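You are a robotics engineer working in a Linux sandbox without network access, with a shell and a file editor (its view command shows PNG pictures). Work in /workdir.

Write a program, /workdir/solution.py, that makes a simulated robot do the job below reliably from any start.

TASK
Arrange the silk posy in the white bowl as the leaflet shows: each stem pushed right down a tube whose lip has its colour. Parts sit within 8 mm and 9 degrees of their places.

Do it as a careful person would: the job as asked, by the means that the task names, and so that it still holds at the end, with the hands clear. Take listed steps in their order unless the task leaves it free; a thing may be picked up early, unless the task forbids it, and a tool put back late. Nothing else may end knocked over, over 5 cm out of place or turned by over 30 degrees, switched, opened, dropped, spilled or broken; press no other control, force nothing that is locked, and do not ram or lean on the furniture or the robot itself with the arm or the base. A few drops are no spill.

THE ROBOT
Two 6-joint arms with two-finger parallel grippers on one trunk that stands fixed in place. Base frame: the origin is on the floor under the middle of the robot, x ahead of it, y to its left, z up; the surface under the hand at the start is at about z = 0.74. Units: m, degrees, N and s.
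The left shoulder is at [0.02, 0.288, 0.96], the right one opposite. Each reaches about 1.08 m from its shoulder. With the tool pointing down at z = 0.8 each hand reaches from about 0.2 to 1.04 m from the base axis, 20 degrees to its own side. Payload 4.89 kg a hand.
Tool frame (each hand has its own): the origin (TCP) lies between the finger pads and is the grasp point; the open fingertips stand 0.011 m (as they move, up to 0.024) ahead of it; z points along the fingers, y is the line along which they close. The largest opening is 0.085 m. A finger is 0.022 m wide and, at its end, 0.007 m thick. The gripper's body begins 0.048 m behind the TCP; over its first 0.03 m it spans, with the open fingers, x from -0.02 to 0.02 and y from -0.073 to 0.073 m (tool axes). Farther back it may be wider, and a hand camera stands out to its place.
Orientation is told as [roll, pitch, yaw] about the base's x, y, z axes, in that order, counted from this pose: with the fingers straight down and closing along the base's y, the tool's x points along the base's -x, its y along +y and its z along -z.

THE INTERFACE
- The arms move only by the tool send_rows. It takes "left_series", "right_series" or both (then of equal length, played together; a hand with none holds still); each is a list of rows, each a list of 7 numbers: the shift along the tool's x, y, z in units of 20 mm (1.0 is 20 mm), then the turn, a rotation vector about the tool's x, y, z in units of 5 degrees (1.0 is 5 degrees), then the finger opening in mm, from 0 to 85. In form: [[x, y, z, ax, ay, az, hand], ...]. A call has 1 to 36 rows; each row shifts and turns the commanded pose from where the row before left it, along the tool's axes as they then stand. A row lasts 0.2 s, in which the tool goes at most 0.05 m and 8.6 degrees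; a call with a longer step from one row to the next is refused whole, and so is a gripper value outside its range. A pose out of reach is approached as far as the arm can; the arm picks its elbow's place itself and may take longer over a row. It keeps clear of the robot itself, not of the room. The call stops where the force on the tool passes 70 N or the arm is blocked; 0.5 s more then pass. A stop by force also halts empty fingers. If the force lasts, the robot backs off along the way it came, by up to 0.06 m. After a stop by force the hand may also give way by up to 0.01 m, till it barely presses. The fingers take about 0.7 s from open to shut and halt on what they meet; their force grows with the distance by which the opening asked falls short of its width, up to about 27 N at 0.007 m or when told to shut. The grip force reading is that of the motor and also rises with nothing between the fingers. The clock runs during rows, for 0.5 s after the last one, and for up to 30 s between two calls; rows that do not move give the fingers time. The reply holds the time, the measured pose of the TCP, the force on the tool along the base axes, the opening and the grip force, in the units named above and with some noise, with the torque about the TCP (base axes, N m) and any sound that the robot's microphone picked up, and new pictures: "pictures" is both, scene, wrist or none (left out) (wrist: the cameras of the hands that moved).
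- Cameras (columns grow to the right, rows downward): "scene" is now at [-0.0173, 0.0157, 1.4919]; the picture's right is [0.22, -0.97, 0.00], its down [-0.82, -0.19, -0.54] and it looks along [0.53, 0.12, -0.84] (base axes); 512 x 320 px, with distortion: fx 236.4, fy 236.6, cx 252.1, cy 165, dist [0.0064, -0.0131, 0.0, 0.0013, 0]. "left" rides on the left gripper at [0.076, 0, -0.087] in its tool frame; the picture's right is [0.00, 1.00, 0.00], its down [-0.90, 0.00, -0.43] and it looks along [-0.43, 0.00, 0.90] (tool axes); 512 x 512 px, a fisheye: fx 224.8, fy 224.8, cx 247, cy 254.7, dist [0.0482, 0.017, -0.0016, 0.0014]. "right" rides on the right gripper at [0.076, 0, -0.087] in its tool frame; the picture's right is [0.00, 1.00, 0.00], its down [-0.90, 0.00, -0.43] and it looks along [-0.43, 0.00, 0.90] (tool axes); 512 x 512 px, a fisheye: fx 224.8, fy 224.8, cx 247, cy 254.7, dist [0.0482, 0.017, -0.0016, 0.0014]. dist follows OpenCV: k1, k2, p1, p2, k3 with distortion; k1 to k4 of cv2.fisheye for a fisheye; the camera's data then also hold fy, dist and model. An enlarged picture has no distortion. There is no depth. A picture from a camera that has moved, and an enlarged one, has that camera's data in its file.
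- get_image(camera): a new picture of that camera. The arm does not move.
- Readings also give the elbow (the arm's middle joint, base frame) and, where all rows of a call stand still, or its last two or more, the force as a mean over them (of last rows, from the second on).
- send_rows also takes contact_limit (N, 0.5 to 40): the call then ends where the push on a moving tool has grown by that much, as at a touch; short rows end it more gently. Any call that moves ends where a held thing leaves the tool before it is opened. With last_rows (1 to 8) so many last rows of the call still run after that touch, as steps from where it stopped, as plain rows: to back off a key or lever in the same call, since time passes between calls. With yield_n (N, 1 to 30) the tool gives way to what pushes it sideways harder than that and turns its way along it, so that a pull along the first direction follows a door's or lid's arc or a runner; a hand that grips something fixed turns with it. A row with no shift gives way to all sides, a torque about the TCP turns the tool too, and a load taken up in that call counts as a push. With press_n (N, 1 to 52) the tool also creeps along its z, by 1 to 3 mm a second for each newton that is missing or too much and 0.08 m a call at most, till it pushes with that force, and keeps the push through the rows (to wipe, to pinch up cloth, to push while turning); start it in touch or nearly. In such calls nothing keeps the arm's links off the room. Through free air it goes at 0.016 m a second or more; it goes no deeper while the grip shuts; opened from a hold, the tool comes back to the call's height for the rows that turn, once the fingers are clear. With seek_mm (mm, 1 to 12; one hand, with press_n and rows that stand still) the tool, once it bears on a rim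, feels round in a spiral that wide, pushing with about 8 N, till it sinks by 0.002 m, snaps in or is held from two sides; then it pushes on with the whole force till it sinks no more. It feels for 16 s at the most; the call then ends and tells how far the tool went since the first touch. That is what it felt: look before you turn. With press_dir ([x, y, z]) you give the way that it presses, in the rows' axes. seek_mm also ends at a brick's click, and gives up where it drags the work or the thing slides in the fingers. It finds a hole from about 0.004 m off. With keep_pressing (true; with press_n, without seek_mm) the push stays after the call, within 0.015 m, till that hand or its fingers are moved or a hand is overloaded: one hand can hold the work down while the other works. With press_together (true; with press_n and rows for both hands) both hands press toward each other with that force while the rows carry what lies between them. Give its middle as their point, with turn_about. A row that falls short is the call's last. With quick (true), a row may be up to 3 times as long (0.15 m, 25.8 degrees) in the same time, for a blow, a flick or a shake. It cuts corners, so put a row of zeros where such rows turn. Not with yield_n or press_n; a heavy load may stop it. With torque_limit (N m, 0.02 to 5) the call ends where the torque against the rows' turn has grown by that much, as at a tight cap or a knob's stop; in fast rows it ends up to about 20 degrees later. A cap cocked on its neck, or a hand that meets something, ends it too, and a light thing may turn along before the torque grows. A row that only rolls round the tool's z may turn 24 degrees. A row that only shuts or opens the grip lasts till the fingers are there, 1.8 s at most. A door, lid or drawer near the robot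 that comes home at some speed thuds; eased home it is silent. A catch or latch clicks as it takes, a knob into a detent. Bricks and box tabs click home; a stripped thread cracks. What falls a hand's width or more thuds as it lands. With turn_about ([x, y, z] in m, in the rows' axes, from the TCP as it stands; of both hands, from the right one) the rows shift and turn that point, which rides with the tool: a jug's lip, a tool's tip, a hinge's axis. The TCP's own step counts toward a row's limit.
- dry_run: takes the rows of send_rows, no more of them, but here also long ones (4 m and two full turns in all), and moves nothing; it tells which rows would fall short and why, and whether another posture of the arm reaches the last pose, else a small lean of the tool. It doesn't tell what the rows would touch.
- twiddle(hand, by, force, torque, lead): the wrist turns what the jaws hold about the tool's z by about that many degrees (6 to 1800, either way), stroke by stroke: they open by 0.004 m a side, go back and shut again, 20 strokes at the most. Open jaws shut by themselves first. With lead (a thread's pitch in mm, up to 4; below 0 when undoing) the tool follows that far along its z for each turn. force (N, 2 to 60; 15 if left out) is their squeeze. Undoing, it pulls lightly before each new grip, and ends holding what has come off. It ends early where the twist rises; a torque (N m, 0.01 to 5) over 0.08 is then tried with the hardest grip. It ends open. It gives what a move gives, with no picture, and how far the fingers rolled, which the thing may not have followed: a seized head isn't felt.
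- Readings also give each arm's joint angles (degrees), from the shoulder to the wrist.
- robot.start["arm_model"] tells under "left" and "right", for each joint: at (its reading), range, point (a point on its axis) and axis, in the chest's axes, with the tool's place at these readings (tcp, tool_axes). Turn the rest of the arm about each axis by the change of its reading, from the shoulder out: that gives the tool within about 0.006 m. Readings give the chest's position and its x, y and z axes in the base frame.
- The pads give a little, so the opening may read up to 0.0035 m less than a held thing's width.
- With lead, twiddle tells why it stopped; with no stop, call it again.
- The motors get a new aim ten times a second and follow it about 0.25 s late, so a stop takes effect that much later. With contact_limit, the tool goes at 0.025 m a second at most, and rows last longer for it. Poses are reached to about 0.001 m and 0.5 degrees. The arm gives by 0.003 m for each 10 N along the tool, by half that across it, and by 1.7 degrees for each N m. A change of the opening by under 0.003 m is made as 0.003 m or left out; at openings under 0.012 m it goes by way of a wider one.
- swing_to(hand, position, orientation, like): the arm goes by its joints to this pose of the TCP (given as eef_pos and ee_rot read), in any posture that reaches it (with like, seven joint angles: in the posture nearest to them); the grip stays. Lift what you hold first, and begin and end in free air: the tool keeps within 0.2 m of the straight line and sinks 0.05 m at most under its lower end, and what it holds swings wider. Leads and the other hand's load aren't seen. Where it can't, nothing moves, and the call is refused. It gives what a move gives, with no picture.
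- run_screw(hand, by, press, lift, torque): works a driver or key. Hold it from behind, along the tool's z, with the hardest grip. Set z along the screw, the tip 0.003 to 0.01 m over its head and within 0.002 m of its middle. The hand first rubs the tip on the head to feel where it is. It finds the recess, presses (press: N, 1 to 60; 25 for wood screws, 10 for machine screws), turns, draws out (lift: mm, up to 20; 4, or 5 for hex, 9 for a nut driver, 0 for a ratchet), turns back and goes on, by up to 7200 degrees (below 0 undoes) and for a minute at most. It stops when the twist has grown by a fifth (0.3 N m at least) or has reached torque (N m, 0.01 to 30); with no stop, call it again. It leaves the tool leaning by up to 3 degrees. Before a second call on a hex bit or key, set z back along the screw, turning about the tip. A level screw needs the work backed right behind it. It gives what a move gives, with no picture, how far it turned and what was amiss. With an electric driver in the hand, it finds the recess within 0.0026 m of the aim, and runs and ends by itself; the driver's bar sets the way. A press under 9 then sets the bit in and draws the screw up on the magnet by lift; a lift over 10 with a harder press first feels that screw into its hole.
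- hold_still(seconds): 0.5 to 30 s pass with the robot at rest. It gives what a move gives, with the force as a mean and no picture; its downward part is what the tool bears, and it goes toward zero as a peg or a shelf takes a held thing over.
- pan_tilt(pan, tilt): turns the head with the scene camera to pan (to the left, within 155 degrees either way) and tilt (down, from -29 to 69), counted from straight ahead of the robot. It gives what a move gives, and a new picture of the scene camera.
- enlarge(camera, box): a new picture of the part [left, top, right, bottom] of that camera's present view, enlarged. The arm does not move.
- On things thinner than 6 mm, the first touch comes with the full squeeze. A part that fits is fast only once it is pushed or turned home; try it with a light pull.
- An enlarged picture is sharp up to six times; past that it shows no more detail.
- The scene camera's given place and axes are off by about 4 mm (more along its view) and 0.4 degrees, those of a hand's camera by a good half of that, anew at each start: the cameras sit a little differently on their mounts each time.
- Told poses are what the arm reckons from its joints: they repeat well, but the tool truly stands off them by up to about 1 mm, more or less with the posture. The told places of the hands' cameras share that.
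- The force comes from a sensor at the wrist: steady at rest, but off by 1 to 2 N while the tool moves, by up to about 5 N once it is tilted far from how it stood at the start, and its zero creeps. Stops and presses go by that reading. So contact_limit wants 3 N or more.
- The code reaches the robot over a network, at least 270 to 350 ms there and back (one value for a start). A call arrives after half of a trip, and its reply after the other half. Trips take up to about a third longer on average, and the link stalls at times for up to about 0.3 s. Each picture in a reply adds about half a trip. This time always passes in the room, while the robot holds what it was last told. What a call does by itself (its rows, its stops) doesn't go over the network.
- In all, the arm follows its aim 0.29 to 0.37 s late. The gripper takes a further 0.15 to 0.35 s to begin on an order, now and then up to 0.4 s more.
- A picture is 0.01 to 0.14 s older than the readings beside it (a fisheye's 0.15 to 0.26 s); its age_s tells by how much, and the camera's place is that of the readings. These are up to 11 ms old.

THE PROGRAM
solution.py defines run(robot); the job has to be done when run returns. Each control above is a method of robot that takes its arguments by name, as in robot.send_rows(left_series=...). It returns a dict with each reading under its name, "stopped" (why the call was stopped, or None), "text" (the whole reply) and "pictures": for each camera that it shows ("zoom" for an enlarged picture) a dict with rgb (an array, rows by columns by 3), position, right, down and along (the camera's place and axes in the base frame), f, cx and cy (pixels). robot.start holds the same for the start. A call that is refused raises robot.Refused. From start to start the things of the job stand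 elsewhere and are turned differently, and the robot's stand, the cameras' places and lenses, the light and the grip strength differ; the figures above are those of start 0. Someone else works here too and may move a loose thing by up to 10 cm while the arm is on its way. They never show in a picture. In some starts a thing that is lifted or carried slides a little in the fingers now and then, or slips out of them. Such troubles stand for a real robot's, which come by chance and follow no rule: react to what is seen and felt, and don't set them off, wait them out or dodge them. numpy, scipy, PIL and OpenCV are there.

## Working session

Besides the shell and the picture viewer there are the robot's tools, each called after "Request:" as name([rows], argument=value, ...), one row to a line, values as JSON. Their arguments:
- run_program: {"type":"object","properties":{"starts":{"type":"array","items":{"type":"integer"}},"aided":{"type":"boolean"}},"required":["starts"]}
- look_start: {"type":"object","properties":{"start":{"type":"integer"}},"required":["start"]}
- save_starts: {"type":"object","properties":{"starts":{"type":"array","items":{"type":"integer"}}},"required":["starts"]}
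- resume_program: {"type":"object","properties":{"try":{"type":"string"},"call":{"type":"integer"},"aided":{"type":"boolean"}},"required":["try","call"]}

Start 0 reads:
t: 0.0
left_eef_pos: [0.5446, 0.1312, 1.0959]
left_ee_rot: [0.0, -0.1, -0.1]
left_contact_force: [0.0, 0.0, 0.0]
left_moment: [0.0, 0.0, 0.0]
left_finger_gap: 0.0852
left_finger_force: 0.0
left_joint angles: [17.0, 7.9, 0.0, 88.5, 96.4, 90.0, 17.0]
left_elbow: [0.1139, 0.3961, 1.381]
right_eef_pos: [0.6516, -0.3274, 1.0971]
right_ee_rot: [0.0, 0.0, 0.0]
right_contact_force: [0.0, 0.0, 0.0]
right_moment: [0.0, 0.0, 0.0]
right_finger_gap: 0.0852
right_finger_force: 0.0
right_joint angles: [-4.0, 12.7, 0.0, 82.5, 95.2, 90.0, -4.0]
right_elbow: [0.1541, -0.4199, 1.3751]
chest position: [0.0001, -0.0, 0.96]
chest axes: [[1.0, -0.0002, 0.0], [0.0002, 1.0, 0.0], [0.0, 0.0, 1.0]]
head pan, tilt: [12.9, 57.2]
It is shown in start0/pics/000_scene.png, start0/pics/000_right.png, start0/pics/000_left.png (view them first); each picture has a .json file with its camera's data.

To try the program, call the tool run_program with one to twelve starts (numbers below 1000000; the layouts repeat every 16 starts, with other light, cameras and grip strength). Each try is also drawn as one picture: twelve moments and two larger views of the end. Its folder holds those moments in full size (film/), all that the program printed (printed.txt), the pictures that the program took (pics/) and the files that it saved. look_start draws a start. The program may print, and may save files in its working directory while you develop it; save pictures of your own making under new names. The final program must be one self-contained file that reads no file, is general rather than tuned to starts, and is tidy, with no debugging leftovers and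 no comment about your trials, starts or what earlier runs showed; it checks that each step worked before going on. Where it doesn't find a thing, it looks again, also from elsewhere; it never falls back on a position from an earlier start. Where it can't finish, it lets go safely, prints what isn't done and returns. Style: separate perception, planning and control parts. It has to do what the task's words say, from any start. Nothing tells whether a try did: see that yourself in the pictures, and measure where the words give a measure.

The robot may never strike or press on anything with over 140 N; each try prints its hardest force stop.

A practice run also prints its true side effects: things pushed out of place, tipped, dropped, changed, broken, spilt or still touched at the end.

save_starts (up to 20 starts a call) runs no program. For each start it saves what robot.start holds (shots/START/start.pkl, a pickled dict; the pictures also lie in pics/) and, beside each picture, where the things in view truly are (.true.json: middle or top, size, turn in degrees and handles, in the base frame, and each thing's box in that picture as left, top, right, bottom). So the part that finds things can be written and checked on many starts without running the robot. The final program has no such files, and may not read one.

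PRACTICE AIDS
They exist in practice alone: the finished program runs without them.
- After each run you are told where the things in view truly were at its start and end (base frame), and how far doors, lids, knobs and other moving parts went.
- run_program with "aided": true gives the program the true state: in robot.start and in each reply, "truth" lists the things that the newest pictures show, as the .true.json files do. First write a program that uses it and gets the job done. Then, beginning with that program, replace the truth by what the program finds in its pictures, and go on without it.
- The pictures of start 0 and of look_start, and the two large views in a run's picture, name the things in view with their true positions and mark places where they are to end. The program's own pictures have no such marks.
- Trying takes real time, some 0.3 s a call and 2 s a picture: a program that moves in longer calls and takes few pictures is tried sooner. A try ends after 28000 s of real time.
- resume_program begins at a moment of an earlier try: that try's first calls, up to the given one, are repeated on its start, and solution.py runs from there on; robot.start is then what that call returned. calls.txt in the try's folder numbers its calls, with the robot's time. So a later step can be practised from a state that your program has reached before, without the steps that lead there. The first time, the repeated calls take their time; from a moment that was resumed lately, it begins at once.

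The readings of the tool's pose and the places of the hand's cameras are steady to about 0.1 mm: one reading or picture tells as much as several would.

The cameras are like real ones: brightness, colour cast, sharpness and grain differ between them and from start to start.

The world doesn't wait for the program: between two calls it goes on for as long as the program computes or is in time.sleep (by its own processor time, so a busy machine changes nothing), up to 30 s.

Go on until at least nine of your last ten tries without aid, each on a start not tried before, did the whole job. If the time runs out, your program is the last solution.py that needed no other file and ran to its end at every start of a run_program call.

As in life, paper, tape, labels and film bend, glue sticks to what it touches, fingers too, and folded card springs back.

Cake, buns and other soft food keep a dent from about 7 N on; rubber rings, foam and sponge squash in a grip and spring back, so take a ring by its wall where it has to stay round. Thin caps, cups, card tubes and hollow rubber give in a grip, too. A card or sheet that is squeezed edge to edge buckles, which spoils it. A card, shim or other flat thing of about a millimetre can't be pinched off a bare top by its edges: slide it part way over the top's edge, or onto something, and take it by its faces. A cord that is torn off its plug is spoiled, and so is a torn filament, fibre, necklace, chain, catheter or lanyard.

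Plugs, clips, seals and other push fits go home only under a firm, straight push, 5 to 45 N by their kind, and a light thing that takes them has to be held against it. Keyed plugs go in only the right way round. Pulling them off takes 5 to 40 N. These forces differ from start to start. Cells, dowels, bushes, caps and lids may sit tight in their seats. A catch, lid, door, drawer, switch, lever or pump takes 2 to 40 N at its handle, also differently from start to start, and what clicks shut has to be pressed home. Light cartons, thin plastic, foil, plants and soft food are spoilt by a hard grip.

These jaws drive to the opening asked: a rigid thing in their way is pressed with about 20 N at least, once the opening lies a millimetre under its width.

```bash
cd /workdir && ls -laR . | head -50 && cat start0/pics/*.json; nproc; free -g; python3 -c "import cv2, numpy, scipy; print(cv2.__version__, numpy.__version__, scipy.__version__)"
```

```text
.:
total 16
drwxr-xr-x  4 agent agent 4096 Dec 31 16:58 .
drwxr-xr-x 22 root  root  4096 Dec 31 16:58 ..
drwxr-xr-x  2 agent agent 4096 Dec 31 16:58 pics
drwxr-xr-x  3 agent agent 4096 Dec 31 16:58 start0

./pics:
total 8
drwxr-xr-x 2 agent agent 4096 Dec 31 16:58 .
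drwxr-xr-x 4 agent agent 4096 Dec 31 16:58 ..

./start0:
total 12
drwxr-xr-x 3 agent agent 4096 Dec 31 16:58 .
drwxr-xr-x 4 agent agent 4096 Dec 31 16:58 ..
drwxr-xr-x 2 agent agent 4096 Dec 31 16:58 pics

./start0/pics:
total 1016
drwxr-xr-x 2 agent agent   4096 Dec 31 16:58 .
drwxr-xr-x 3 agent agent   4096 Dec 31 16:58 ..
-rw-r--r-- 1 agent agent    270 Jan  1  1970 000_left.json
-rw-r--r-- 1 agent agent 366451 Jan  1  1970 000_left.png
-rw-r--r-- 1 agent agent    271 Jan  1  1970 000_right.json
-rw-r--r-- 1 agent agent 405565 Jan  1  1970 000_right.png
-rw-r--r-- 1 agent agent    273 Jan  1  1970 000_scene.json
-rw-r--r-- 1 agent agent 241187 Jan  1  1970 000_scene.png
{"position": [0.4691, 0.1315, 1.183], "right": [0.0002, 1.0, -0.0011], "down": [0.9017, 0.0003, 0.4323], "along": [0.4323, -0.0011, -0.9017], "f": 224.8, "cx": 247.0, "cy": 254.7, "fy": 224.8, "dist": [0.0482, 0.017, -0.0016, 0.0014], "model": "fisheye", "age_s": 0.188}{"position": [0.5762, -0.3267, 1.1844], "right": [-0.0016, 1.0, -0.0012], "down": [0.9024, 0.0019, 0.431], "along": [0.431, -0.0005, -0.9024], "f": 224.8, "cx": 247.0, "cy": 254.7, "fy": 224.8, "dist": [0.0482, 0.017, -0.0016, 0.0014], "model": "fisheye", "age_s": 0.202}{"position": [-0.0173, 0.0157, 1.4919], "right": [0.2227, -0.9749, 0.0], "down": [-0.819, -0.1871, -0.5424], "along": [0.5288, 0.1208, -0.8401], "f": 236.4, "cx": 252.1, "cy": 165.0, "fy": 236.6, "dist": [0.0064, -0.0131, 0.0, 0.0013, 0], "model": "radial", "age_s": 0.103}2
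               total        used        free      shared  buff/cache   available
Mem:               3           0           3           0           0           3
Swap:              0           0           0
4.12.0 2.3.5 1.16.1
```

View /workdir/start0/pics/000_scene.png

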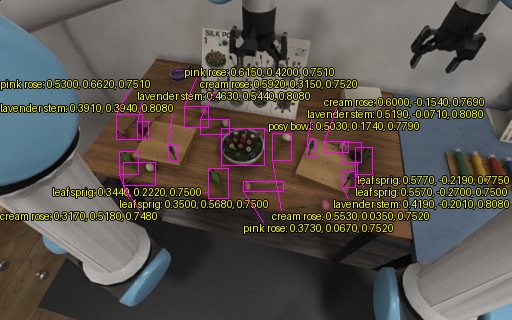

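View /workdir/start0/pics/000_right.png

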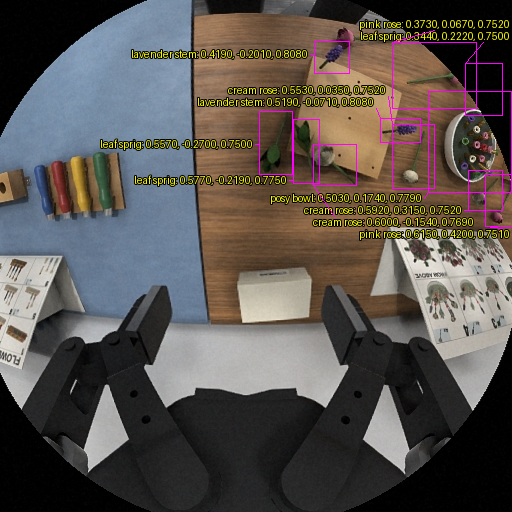

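View /workdir/start0/pics/000_left.png

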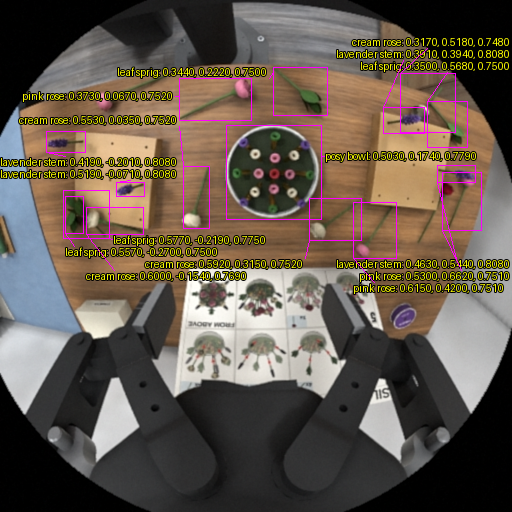

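Request:
save_starts(starts=[0,1,2,3,4,5,6,7,8,9,10,11,12,13,14,15])

```text
shots/0: start.pkl, pics/000_scene.true.json, pics/000_right.true.json, pics/000_left.true.json
shots/1: start.pkl, pics/000_scene.true.json, pics/000_right.true.json, pics/000_left.true.json
shots/2: start.pkl, pics/000_scene.true.json, pics/000_right.true.json, pics/000_left.true.json
shots/3: start.pkl, pics/000_scene.true.json, pics/000_right.true.json, pics/000_left.true.json
shots/4: start.pkl, pics/000_scene.true.json, pics/000_right.true.json, pics/000_left.true.json
shots/5: start.pkl, pics/000_scene.true.json, pics/000_right.true.json, pics/000_left.true.json
shots/6: start.pkl, pics/000_scene.true.json, pics/000_right.true.json, pics/000_left.true.json
shots/7: start.pkl, pics/000_scene.true.json, pics/000_right.true.json, pics/000_left.true.json
shots/8: start.pkl, pics/000_scene.true.json, pics/000_right.true.json, pics/000_left.true.json
shots/9: start.pkl, pics/000_scene.true.json, pics/000_right.true.json, pics/000_left.true.json
shots/10: start.pkl, pics/000_scene.true.json, pics/000_right.true.json, pics/000_left.true.json
shots/11: start.pkl, pics/000_scene.true.json, pics/000_right.true.json, pics/000_left.true.json
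shots/12: start.pkl, pics/000_scene.true.json, pics/000_right.true.json, pics/000_left.true.json
shots/13: start.pkl, pics/000_scene.true.json, pics/000_right.true.json, pics/000_left.true.json
shots/14: start.pkl, pics/000_scene.true.json, pics/000_right.true.json, pics/000_left.true.json
shots/15: start.pkl, pics/000_scene.true.json, pics/000_right.true.json, pics/000_left.true.json
```

Request:
look_start(start=1)

```text
t: 0.0
left_eef_pos: [0.5512, 0.1024, 1.1032]
left_ee_rot: [0.0, 0.0, 0.0]
left_contact_force: [0.0, 0.0, 0.0]
left_moment: [0.0, 0.0, 0.0]
left_finger_gap: 0.0853
left_finger_force: 0.0
left_joint angles: [19.6, 10.7, 0.0, 84.1, 94.7, 90.0, 19.7]
left_elbow: [0.1319, 0.387, 1.378]
right_eef_pos: [0.4806, -0.2886, 1.1054]
right_ee_rot: [0.0, 0.0, 0.0]
right_contact_force: [0.0, 0.0, 0.0]
right_moment: [0.0, 0.0, 0.0]
right_finger_gap: 0.0853
right_finger_force: 0.0
right_joint angles: [-0.3, -9.6, 0.0, 104.2, 94.6, 90.0, -0.3]
right_elbow: [-0.0109, -0.4131, 1.379]
chest position: [-0.0003, 0.0001, 0.96]
chest axes: [[1.0, -0.0002, 0.0], [0.0002, 1.0, 0.0], [0.0, 0.0, 1.0]]
head pan, tilt: [15.3, 56.0]
pictures: runs/002_start1/pics/000_scene.png, runs/002_start1/pics/000_right.png, runs/002_start1/pics/000_left.png
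```

```bash
cd /workdir && ls -R shots/0 runs; cat shots/0/pics/000_left.true.json; echo; python3 -c "
import pickle
s=pickle.load(open('shots/0/start.pkl','rb'))
for k,v in s.items():
    if k!='pictures': print(k, ':', v)
for k,v in s['pictures'].items():
    print(k, {a:(b if a!='rgb' else b.shape) for a,b in v.items()})
"
```

```text
runs:
002_start1

runs/002_start1:
pics

runs/002_start1/pics:
000_left.json
000_left.png
000_right.json
000_right.png
000_scene.json
000_scene.png

shots/0:
pics
start.pkl

shots/0/pics:
000_left.json
000_left.png
000_left.true.json
000_right.json
000_right.png
000_right.true.json
000_scene.json
000_scene.png
000_scene.true.json
{"time_s": 0.0, "things": [{"name": "posy bowl", "centre": [0.503, 0.174, 0.779], "size": [0.162, 0.162, 0.078], "yaw": -90.0, "tilt": 0, "foot_top_z": [0.74, 0.818], "box": [226, 125, 321, 219]}, {"name": "leaf sprig", "centre": [0.344, 0.222, 0.75], "size": [0.037, 0.038, 0.122], "yaw": 133.0, "tilt": 81, "foot_top_z": [0.715, 0.785], "box": [273, 67, 327, 115]}, {"name": "leaf sprig", "centre": [0.577, -0.219, 0.775], "size": [0.037, 0.038, 0.122], "yaw": -174.0, "tilt": 68, "foot_top_z": [0.733, 0.817], "box": [63, 190, 109, 238]}, {"name": "leaf sprig", "centre": [0.35, 0.568, 0.75], "size": [0.037, 0.038, 0.122], "yaw": 140.0, "tilt": 81, "foot_top_z": [0.715, 0.785], "box": [427, 101, 467, 147]}, {"name": "leaf sprig", "centre": [0.557, -0.27, 0.75], "size": [0.037, 0.038, 0.122], "yaw": 66.0, "tilt": 81, "foot_top_z": [0.715, 0.785], "box": [65, 196, 83, 233]}, {"name": "lavender stem", "centre": [0.391, 0.394, 0.808], "size": [0.016, 0.015, 0.119], "yaw": -90.0, "tilt": 1, "foot_top_z": [0.748, 0.867], "box": [383, 107, 424, 133]}, {"name": "lavender stem", "centre": [0.419, -0.201, 0.808], "size": [0.016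, 0.015, 0.119], "yaw": -12.0, "tilt": 1, "foot_top_z": [0.748, 0.867], "box": [46, 131, 85, 152]}, {"name": "lavender stem", "centre": [0.463, 0.544, 0.808], "size": [0.016, 0.015, 0.119], "yaw": 90.0, "tilt": 1, "foot_top_z": [0.748, 0.867], "box": [437, 165, 475, 182]}, {"name": "lavender stem", "centre": [0.519, -0.071, 0.808], "size": [0.016, 0.015, 0.119], "yaw": 168.0, "tilt": 1, "foot_top_z": [0.748, 0.867], "box": [116, 182, 144, 196]}, {"name": "cream rose", "centre": [0.592, 0.315, 0.752], "size": [0.04, 0.04, 0.125], "yaw": 35.0, "tilt": 81, "foot_top_z": [0.722, 0.781], "box": [309, 198, 361, 240]}, {"name": "cream rose", "centre": [0.553, 0.035, 0.752], "size": [0.04, 0.04, 0.125], "yaw": 71.0, "tilt": 81, "foot_top_z": [0.722, 0.781], "box": [183, 166, 209, 228]}, {"name": "cream rose", "centre": [0.317, 0.518, 0.748], "size": [0.04, 0.04, 0.125], "yaw": 43.0, "tilt": 78, "foot_top_z": [0.711, 0.785], "box": [400, 73, 455, 132]}, {"name": "cream rose", "centre": [0.6, -0.154, 0.769], "size": [0.04, 0.04, 0.125], "yaw": 144.0, "tilt": 64, "foot_top_z": [0.719, 0.819], "box": [86, 207, 143, 234]}, {"name": "pink rose", "centre": [0.53, 0.662, 0.751], "size": [0.04, 0.04, 0.145], "yaw": -92.0, "tilt": 83, "foot_top_z": [0.718, 0.785], "box": [442, 172, 481, 230]}, {"name": "pink rose", "centre": [0.373, 0.067, 0.752], "size": [0.04, 0.04, 0.145], "yaw": -159.0, "tilt": 82, "foot_top_z": [0.722, 0.781], "box": [179, 78, 251, 120]}, {"name": "pink rose", "centre": [0.615, 0.42, 0.751], "size": [0.04, 0.04, 0.145], "yaw": 55.0, "tilt": 83, "foot_top_z": [0.718, 0.785], "box": [353, 202, 396, 258]}]}
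stopped : None
text : t: 0.0
left_eef_pos: [0.5446, 0.1312, 1.0959]
left_ee_rot: [0.0, -0.1, -0.1]
left_contact_force: [0.0, 0.0, 0.0]
left_moment: [0.0, 0.0, 0.0]
left_finger_gap: 0.0852
left_finger_force: 0.0
left_joint angles: [17.0, 7.9, 0.0, 88.5, 96.4, 90.0, 17.0]
left_elbow: [0.1139, 0.3961, 1.381]
right_eef_pos: [0.6516, -0.3274, 1.0971]
right_ee_rot: [0.0, 0.0, 0.0]
right_contact_force: [0.0, 0.0, 0.0]
right_moment: [0.0, 0.0, 0.0]
right_finger_gap: 0.0852
right_finger_force: 0.0
right_joint angles: [-4.0, 12.7, 0.0, 82.5, 95.2, 90.0, -4.0]
right_elbow: [0.1541, -0.4199, 1.3751]
chest position: [0.0001, -0.0, 0.96]
chest axes: [[1.0, -0.0002, 0.0], [0.0002, 1.0, 0.0], [0.0, 0.0, 1.0]]
head pan, tilt: [12.9, 57.2]
t : 0.0
left_eef_pos : [0.5446, 0.1312, 1.0959]
left_ee_rot : [0.0, -0.1, -0.1]
left_contact_force : [0.0, 0.0, 0.0]
left_moment : [0.0, 0.0, 0.0]
left_finger_gap : 0.0852
left_finger_force : 0.0
left_joint angles : [17.0, 7.9, 0.0, 88.5, 96.4, 90.0, 17.0]
left_elbow : [0.1139, 0.3961, 1.381]
right_eef_pos : [0.6516, -0.3274, 1.0971]
right_ee_rot : [0.0, 0.0, 0.0]
right_contact_force : [0.0, 0.0, 0.0]
right_moment : [0.0, 0.0, 0.0]
right_finger_gap : 0.0852
right_finger_force : 0.0
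right_joint angles : [-4.0, 12.7, 0.0, 82.5, 95.2, 90.0, -4.0]
right_elbow : [0.1541, -0.4199, 1.3751]
chest position : [0.0001, -0.0, 0.96]
chest axes : [[1.0, -0.0002, 0.0], [0.0002, 1.0, 0.0], [0.0, 0.0, 1.0]]
head pan, tilt : [12.9, 57.2]
arm_model : {'left': {'at': [17.03, 7.87, 0.0, 88.45, 96.38, 90.03, 16.95], 'range': [[-170.0, 170.0], [-95.0, 112.0], [0.0, 0.0], [2.0, 164.0], [-66.0, 273.0], [-170.0, 170.0], [-175.0, 175.0]], 'point': [[0.06, 0.42, 0.0], [0.0196, 0.2881, 0.0], [0.0196, 0.2881, 0.0], [0.1136, 0.3963, 0.421], [0.4861, 0.2822, 0.3778], [0.4489, 0.1607, 0.3778], [0.5447, 0.1315, 0.2779]], 'axis': [[0.0, 0.0, -1.0], [0.2929, 0.9562, 0.0], [0.0, 0.0, 0.0], [0.2929, 0.9562, 0.0], [-0.2929, -0.9562, 0.0], [0.9562, -0.2929, 0.001], [-0.0011, -0.0002, 1.0]], 'slides': [False, False, False, False, False, False, False], 'tcp': [0.5448, 0.1315, 0.1359], 'tool_axes': [[-1.0, 0.0013, -0.0011], [0.0013, 1.0, 0.0002], [0.0011, 0.0002, -1.0]]}, 'right': {'at': [-4.02, 12.72, 0.0, 82.47, 95.18, 90.01, -4.02], 'range': [[-170.0, 170.0], [-95.0, 112.0], [0.0, 0.0], [2.0, 164.0], [-66.0, 273.0], [-170.0, 170.0], [-175.0, 175.0]], 'point': [[0.06, -0.42, 0.0], [0.0697, -0.2823, 0.0], [0.0697, -0.2823, 0.0], [0.1538, -0.4196, 0.4146], [0.5433, -0.447, 0.3792], [0.5522, -0.3203, 0.3792], [0.6519, -0.3273, 0.2792]], 'axis': [[0.0, 0.0, 1.0], [0.0702, 0.9975, 0.0], [0.0, 0.0, 0.0], [0.0702, 0.9975, 0.0], [-0.0702, -0.9975, 0.0], [-0.9975, 0.0702, 0.0], [0.0, -0.0002, -1.0]], 'slides': [False, False, False, False, False, False, False], 'tcp': [0.6519, -0.3274, 0.1371], 'tool_axes': [[-1.0, 0.0, 0.0], [0.0, 1.0, -0.0002], [0.0, -0.0002, -1.0]]}}
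scene {'position': array([-0.0173,  0.0157,  1.4919]), 'right': array([ 0.2227, -0.9749,  0.    ]), 'down': array([-0.819 , -0.1871, -0.5424]), 'along': array([ 0.5288,  0.1208, -0.8401]), 'f': 236.4, 'cx': 252.1, 'cy': 165.0, 'fy': 236.6, 'dist': array([ 0.0064, -0.0131,  0.    ,  0.0013,  0.    ]), 'model': 'radial', 'age_s': 0.103, 'rgb': (320, 512, 3)}
right {'position': array([ 0.5762, -0.3267,  1.1844]), 'right': array([-0.0016,  1.    , -0.0012]), 'down': array([0.9024, 0.0019, 0.431 ]), 'along': array([ 4.310e-01, -5.000e-04, -9.024e-01]), 'f': 224.8, 'cx': 247.0, 'cy': 254.7, 'fy': 224.8, 'dist': array([ 0.0482,  0.017 , -0.0016,  0.0014]), 'model': 'fisheye', 'age_s': 0.202, 'rgb': (512, 512, 3)}
left {'position': array([0.4691, 0.1315, 1.183 ]), 'right': array([ 2.0e-04,  1.0e+00, -1.1e-03]), 'down': array([9.017e-01, 3.000e-04, 4.323e-01]), 'along': array([ 0.4323, -0.0011, -0.9017]), 'f': 224.8, 'cx': 247.0, 'cy': 254.7, 'fy': 224.8, 'dist': array([ 0.0482,  0.017 , -0.0016,  0.0014]), 'model': 'fisheye', 'age_s': 0.188, 'rgb': (512, 512, 3)}
```

```bash
cd /workdir && python3 -c "
import json,glob
for s in range(16):
    th={}
    for c in ['scene','left','right']:
        for t in json.load(open(f'shots/{s}/pics/000_{c}.true.json'))['things']:
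            th[(t['name'],tuple(t['centre']))]=t
    print('start',s,len(th))
    for k in sorted(th):
        t=th[k]
        print('   ',t['name'],t['centre'],t['size'],t['yaw'],t['tilt'],{a:b for a,b in t.items() if a not in ('name','centre','size','yaw','tilt','box','foot_top_z')})
" | head -150
```

```text
start 0 16
    cream rose [0.317, 0.518, 0.748] [0.04, 0.04, 0.125] 43.0 78 {}
    cream rose [0.553, 0.035, 0.752] [0.04, 0.04, 0.125] 71.0 81 {}
    cream rose [0.592, 0.315, 0.752] [0.04, 0.04, 0.125] 35.0 81 {}
    cream rose [0.6, -0.154, 0.769] [0.04, 0.04, 0.125] 144.0 64 {}
    lavender stem [0.391, 0.394, 0.808] [0.016, 0.015, 0.119] -90.0 1 {}
    lavender stem [0.419, -0.201, 0.808] [0.016, 0.015, 0.119] -12.0 1 {}
    lavender stem [0.463, 0.544, 0.808] [0.016, 0.015, 0.119] 90.0 1 {}
    lavender stem [0.519, -0.071, 0.808] [0.016, 0.015, 0.119] 168.0 1 {}
    leaf sprig [0.344, 0.222, 0.75] [0.037, 0.038, 0.122] 133.0 81 {}
    leaf sprig [0.35, 0.568, 0.75] [0.037, 0.038, 0.122] 140.0 81 {}
    leaf sprig [0.557, -0.27, 0.75] [0.037, 0.038, 0.122] 66.0 81 {}
    leaf sprig [0.577, -0.219, 0.775] [0.037, 0.038, 0.122] -174.0 68 {}
    pink rose [0.373, 0.067, 0.752] [0.04, 0.04, 0.145] -159.0 82 {}
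    pink rose [0.53, 0.662, 0.751] [0.04, 0.04, 0.145] -92.0 83 {}
    pink rose [0.615, 0.42, 0.751] [0.04, 0.04, 0.145] 55.0 83 {}
    posy bowl [0.503, 0.174, 0.779] [0.162, 0.162, 0.078] -90.0 0 {}
start 1 16
    cream rose [0.319, -0.153, 0.752] [0.04, 0.04, 0.125] -17.0 81 {}
    cream rose [0.339, 0.568, 0.75] [0.04, 0.04, 0.125] -61.0 82 {}
    cream rose [0.364, 0.021, 0.751] [0.04, 0.04, 0.125] -6.0 81 {}
    cream rose [0.552, 0.289, 0.752] [0.04, 0.04, 0.125] 117.0 81 {}
    lavender stem [0.391, 0.394, 0.808] [0.016, 0.015, 0.119] -90.0 1 {}
    lavender stem [0.436, -0.178, 0.808] [0.016, 0.015, 0.119] 2.0 1 {}
    lavender stem [0.463, 0.544, 0.808] [0.016, 0.015, 0.119] 90.0 1 {}
    lavender stem [0.501, -0.028, 0.808] [0.016, 0.015, 0.119] -178.0 1 {}
    leaf sprig [0.336, 0.267, 0.75] [0.037, 0.038, 0.122] 122.0 80 {}
    leaf sprig [0.345, 0.437, 0.75] [0.037, 0.038, 0.122] -174.0 81 {}
    leaf sprig [0.352, 0.105, 0.75] [0.037, 0.038, 0.122] -74.0 81 {}
    leaf sprig [0.394, -0.268, 0.75] [0.037, 0.038, 0.122] 20.0 81 {}
    pink rose [0.376, 0.635, 0.752] [0.04, 0.04, 0.145] 120.0 82 {}
    pink rose [0.549, 0.015, 0.751] [0.04, 0.04, 0.145] 77.0 83 {}
    pink rose [0.695, 0.473, 0.752] [0.04, 0.04, 0.145] 163.0 82 {}
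    posy bowl [0.518, 0.148, 0.779] [0.162, 0.162, 0.078] -88.0 0 {}
start 2 16
    cream rose [0.402, 0.166, 0.751] [0.04, 0.04, 0.125] -165.0 81 {}
    cream rose [0.623, -0.041, 0.751] [0.04, 0.04, 0.125] 11.0 82 {}
    cream rose [0.695, 0.401, 0.751] [0.04, 0.04, 0.125] -84.0 81 {}
    cream rose [0.698, 0.075, 0.751] [0.04, 0.04, 0.125] 9.0 81 {}
    lavender stem [0.441, 0.394, 0.808] [0.016, 0.015, 0.119] -90.0 1 {}
    lavender stem [0.442, -0.195, 0.808] [0.016, 0.015, 0.119] 0.0 1 {}
    lavender stem [0.512, -0.047, 0.808] [0.016, 0.015, 0.119] 180.0 1 {}
    lavender stem [0.513, 0.544, 0.808] [0.016, 0.015, 0.119] 90.0 1 {}
    leaf sprig [0.404, -0.31, 0.75] [0.037, 0.038, 0.122] 21.0 81 {}
    leaf sprig [0.482, 0.646, 0.75] [0.037, 0.038, 0.122] 59.0 81 {}
    leaf sprig [0.695, 0.235, 0.75] [0.037, 0.038, 0.122] 84.0 81 {}
    leaf sprig [0.697, -0.119, 0.75] [0.037, 0.038, 0.122] 137.0 81 {}
    pink rose [0.416, -0.023, 0.752] [0.04, 0.04, 0.145] 140.0 82 {}
    pink rose [0.469, 0.31, 0.751] [0.04, 0.04, 0.145] -75.0 83 {}
    pink rose [0.585, 0.304, 0.751] [0.04, 0.04, 0.145] -65.0 83 {}
    posy bowl [0.553, 0.174, 0.779] [0.162, 0.162, 0.078] -90.0 0 {}
start 3 16
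    cream rose [0.396, 0.602, 0.751] [0.04, 0.04, 0.125] 144.0 81 {}
    cream rose [0.43, -0.342, 0.752] [0.04, 0.04, 0.125] 75.0 81 {}
    cream rose [0.469, 0.264, 0.752] [0.04, 0.04, 0.125] -7.0 81 {}
    cream rose [0.656, -0.124, 0.752] [0.04, 0.04, 0.125] -137.0 81 {}
    lavender stem [0.391, 0.344, 0.808] [0.016, 0.015, 0.119] -90.0 1 {}
    lavender stem [0.392, -0.245, 0.808] [0.016, 0.015, 0.119] 0.0 1 {}
    lavender stem [0.462, -0.097, 0.808] [0.016, 0.015, 0.119] 180.0 1 {}
    lavender stem [0.463, 0.494, 0.808] [0.016, 0.015, 0.119] 90.0 1 {}
    leaf sprig [0.317, -0.2, 0.747] [0.037, 0.038, 0.122] 49.0 76 {}
    leaf sprig [0.409, 0.248, 0.75] [0.037, 0.038, 0.122] -151.0 81 {}
    leaf sprig [0.612, 0.397, 0.75] [0.037, 0.038, 0.122] -173.0 81 {}
    leaf sprig [0.651, 0.299, 0.75] [0.037, 0.038, 0.122] -89.0 81 {}
    pink rose [0.397, 0.098, 0.752] [0.04, 0.04, 0.145] -28.0 82 {}
    pink rose [0.439, 0.237, 0.759] [0.04, 0.04, 0.145] 112.0 89 {}
    pink rose [0.632, 0.554, 0.751] [0.04, 0.04, 0.145] -139.0 83 {}
    posy bowl [0.579, 0.108, 0.779] [0.162, 0.162, 0.078] 114.0 0 {}
start 4 16
    cream rose [0.392, -0.285, 0.752] [0.04, 0.04, 0.125] -178.0 81 {}
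    cream rose [0.398, 0.173, 0.751] [0.04, 0.04, 0.125] 82.0 80 {}
    cream rose [0.423, -0.012, 0.751] [0.04, 0.04, 0.125] 2.0 81 {}
    cream rose [0.629, 0.301, 0.752] [0.04, 0.04, 0.125] 88.0 81 {}
    lavender stem [0.441, 0.344, 0.808] [0.016, 0.015, 0.119] -90.0 1 {}
    lavender stem [0.442, -0.245, 0.808] [0.016, 0.015, 0.119] 0.0 1 {}
    lavender stem [0.512, -0.097, 0.808] [0.016, 0.015, 0.119] 180.0 1 {}
    lavender stem [0.513, 0.494, 0.808] [0.016, 0.015, 0.119] 90.0 1 {}
    leaf sprig [0.376, 0.441, 0.75] [0.037, 0.038, 0.122] -11.0 81 {}
    leaf sprig [0.381, 0.071, 0.75] [0.037, 0.038, 0.122] 77.0 81 {}
    leaf sprig [0.382, 0.332, 0.75] [0.037, 0.038, 0.122] -13.0 81 {}
    leaf sprig [0.517, -0.327, 0.75] [0.037, 0.038, 0.122] 73.0 81 {}
    pink rose [0.372, -0.103, 0.752] [0.04, 0.04, 0.145] 1.0 82 {}
    pink rose [0.532, 0.592, 0.752] [0.04, 0.04, 0.145] -128.0 82 {}
    pink rose [0.624, 0.542, 0.751] [0.04, 0.04, 0.145] 33.0 83 {}
    posy bowl [0.596, 0.117, 0.779] [0.162, 0.162, 0.078] -132.0 0 {}
start 5 16
    cream rose [0.384, -0.182, 0.752] [0.04, 0.04, 0.125] -16.0 81 {}
    cream rose [0.627, 0.337, 0.751] [0.04, 0.04, 0.125] 9.0 81 {}
    cream rose [0.665, 0.458, 0.751] [0.04, 0.04, 0.125] -35.0 82 {}
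    cream rose [0.703, 0.01, 0.751] [0.04, 0.04, 0.125] 2.0 81 {}
    lavender stem [0.441, 0.394, 0.808] [0.016, 0.015, 0.119] -90.0 1 {}
    lavender stem [0.442, -0.195, 0.808] [0.016, 0.015, 0.119] 0.0 1 {}
    lavender stem [0.512, -0.047, 0.808] [0.016, 0.015, 0.119] 180.0 1 {}
    lavender stem [0.513, 0.544, 0.808] [0.016, 0.015, 0.119] 90.0 1 {}
    leaf sprig [0.387, -0.023, 0.748] [0.037, 0.038, 0.122] 81.0 78 {}
    leaf sprig [0.417, 0.241, 0.75] [0.037, 0.038, 0.122] -21.0 81 {}
    leaf sprig [0.509, 0.323, 0.75] [0.037, 0.038, 0.122] 71.0 81 {}
    leaf sprig [0.65, 0.028, 0.75] [0.037, 0.038, 0.122] -9.0 81 {}
    pink rose [0.42, 0.339, 0.752] [0.04, 0.04, 0.145] -144.0 82 {}
    pink rose [0.454, 0.042, 0.751] [0.04, 0.04, 0.145] -92.0 83 {}
    pink rose [0.53, 0.667, 0.751] [0.04, 0.04, 0.145] 142.0 83 {}
    posy bowl [0.553, 0.174, 0.779] [0.162, 0.162, 0.078] -90.0 0 {}
start 6 16
    cream rose [0.317, 0.067, 0.747] [0.04, 0.04, 0.125] 88.0 76 {}
    cream rose [0.441, 0.623, 0.752] [0.04, 0.04, 0.125] -40.0 81 {}
    cream rose [0.557, 0.456, 0.774] [0.04, 0.04, 0.125] -42.0 70 {}
    cream rose [0.569, -0.193, 0.752] [0.04, 0.04, 0.125] 2.0 81 {}
    lavender stem [0.391, 0.394, 0.808] [0.016, 0.015, 0.119] -90.0 1 {}
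    lavender stem [0.392, -0.195, 0.808] [0.016, 0.015, 0.119] 0.0 1 {}
    lavender stem [0.462, -0.047, 0.808] [0.016, 0.015, 0.119] 180.0 1 {}
    lavender stem [0.463, 0.544, 0.808] [0.016, 0.015, 0.119] 90.0 1 {}
    leaf sprig [0.325, 0.593, 0.748] [0.037, 0.038, 0.122] -77.0 82 {}
    leaf sprig [0.392, -0.027, 0.801] [0.037, 0.038, 0.122] 57.0 5 {}
    leaf sprig [0.479, -0.316, 0.75] [0.037, 0.038, 0.122] -13.0 81 {}
    leaf sprig [0.636, 0.503, 0.75] [0.037, 0.038, 0.122] -152.0 81 {}
    pink rose [0.374, -0.256, 0.752] [0.04, 0.04, 0.145] 69.0 82 {}
    pink rose [0.542, 0.303, 0.751] [0.04, 0.04, 0.145] -6.0 83 {}
    pink rose [0.713, 0.41, 0.751] [0.04, 0.04, 0.145] 52.0 83 {}
    posy bowl [0.536, 0.135, 0.779] [0.162, 0.162, 0.078] 12.0 0 {}
start 7 16
    cream rose [0.328, 0.541, 0.751] [0.04, 0.04, 0.125] -3.0 81 {}
    cream rose [0.389, 0.088, 0.752] [0.04, 0.04, 0.125] 116.0 81 {}
    cream rose [0.456, 0.317, 0.751] [0.04, 0.04, 0.125] 97.0 81 {}
    cream rose [0.511, -0.075, 0.78] [0.04, 0.04, 0.125] -25.0 76 {}
    lavender stem [0.391, 0.394, 0.808] [0.016, 0.015, 0.119] -90.0 1 {}
    lavender stem [0.42, -0.237, 0.808] [0.016, 0.015, 0.119] 5.0 1 {}
    lavender stem [0.463, 0.544, 0.808] [0.016, 0.015, 0.119] 90.0 1 {}
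    lavender stem [0.476, -0.084, 0.808] [0.016, 0.015, 0.119] -177.0 2 {}
    leaf sprig [0.375, -0.263, 0.75] [0.037, 0.038, 0.122] -126.0 81 {}
    leaf sprig [0.393, 0.285, 0.75] [0.037, 0.038, 0.122] 64.0 81 {}
    leaf sprig [0.45, -0.318, 0.75] [0.037, 0.038, 0.122] 154.0 81 {}
    leaf sprig [0.711, 0.554, 0.752] [0.037, 0.038, 0.122] -164.0 81 {}
    pink rose [0.323, -0.023, 0.751] [0.04, 0.04, 0.145] -2.0 83 {}
    pink rose [0.498, 0.232, 0.751] [0.04, 0.04, 0.145] 160.0 83 {}
    pink rose [0.626, 0.29, 0.752] [0.04, 0.04, 0.145] -80.0 82 {}
    posy bowl [0.57, 0.149, 0.779] [0.162, 0.162, 0.078] -80.0 0 {}
start 8 16
    cream rose [0.366, 0.494, 0.751] [0.04, 0.04, 0.125] 162.0 81 {}
    cream rose [0.467, 0.235, 0.752] [0.04, 0.04, 0.125] -50.0 81 {}
    cream rose [0.483, -0.274, 0.751] [0.04, 0.04, 0.125] 107.0 81 {}
    cream rose [0.638, -0.241, 0.752] [0.04, 0.04, 0.125] -3.0 81 {}
    lavender stem [0.441, 0.344, 0.808] [0.016, 0.015, 0.119] -90.0 1 {}
    lavender stem [0.442, -0.245, 0.808] [0.016, 0.015, 0.119] 0.0 1 {}
    lavender stem [0.512, -0.097, 0.808] [0.016, 0.015, 0.119] 180.0 1 {}
    lavender stem [0.513, 0.494, 0.808] [0.016, 0.015, 0.119] 90.0 1 {}
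    leaf sprig [0.377, -0.251, 0.75] [0.037, 0.038, 0.122] -58.0 79 {}
    leaf sprig [0.459, -0.343, 0.75] [0.037, 0.038, 0.122] -39.0 81 {}
    leaf sprig [0.623, 0.233, 0.75] [0.037, 0.038, 0.122] -142.0 81 {}
    leaf sprig [0.675, 0.362, 0.75] [0.037, 0.038, 0.122] 30.0 81 {}
    pink rose [0.374, 0.38, 0.752] [0.04, 0.04, 0.145] 0.0 82 {}Exception ignored on flushing sys.stdout:
BrokenPipeError: [Errno 32] Broken pipe
```

```bash
cd /workdir && mkdir -p v && python3 -c "
import cv2,numpy as np
for g in range(4):
    ims=[cv2.resize(cv2.imread(f'shots/{s}/pics/000_scene.png'),None,fx=1.75,fy=1.75,interpolation=cv2.INTER_CUBIC) for s in range(g*4,g*4+4)]
    cv2.imwrite(f'v/scene{g}.png',np.vstack([np.hstack(ims[:2]),np.hstack(ims[2:])]))
cv2.imwrite('v/l0.png',cv2.resize(cv2.imread('shots/0/pics/000_left.png'),None,fx=3,fy=3,interpolation=cv2.INTER_CUBIC))
"
```

```text
(no output)
```

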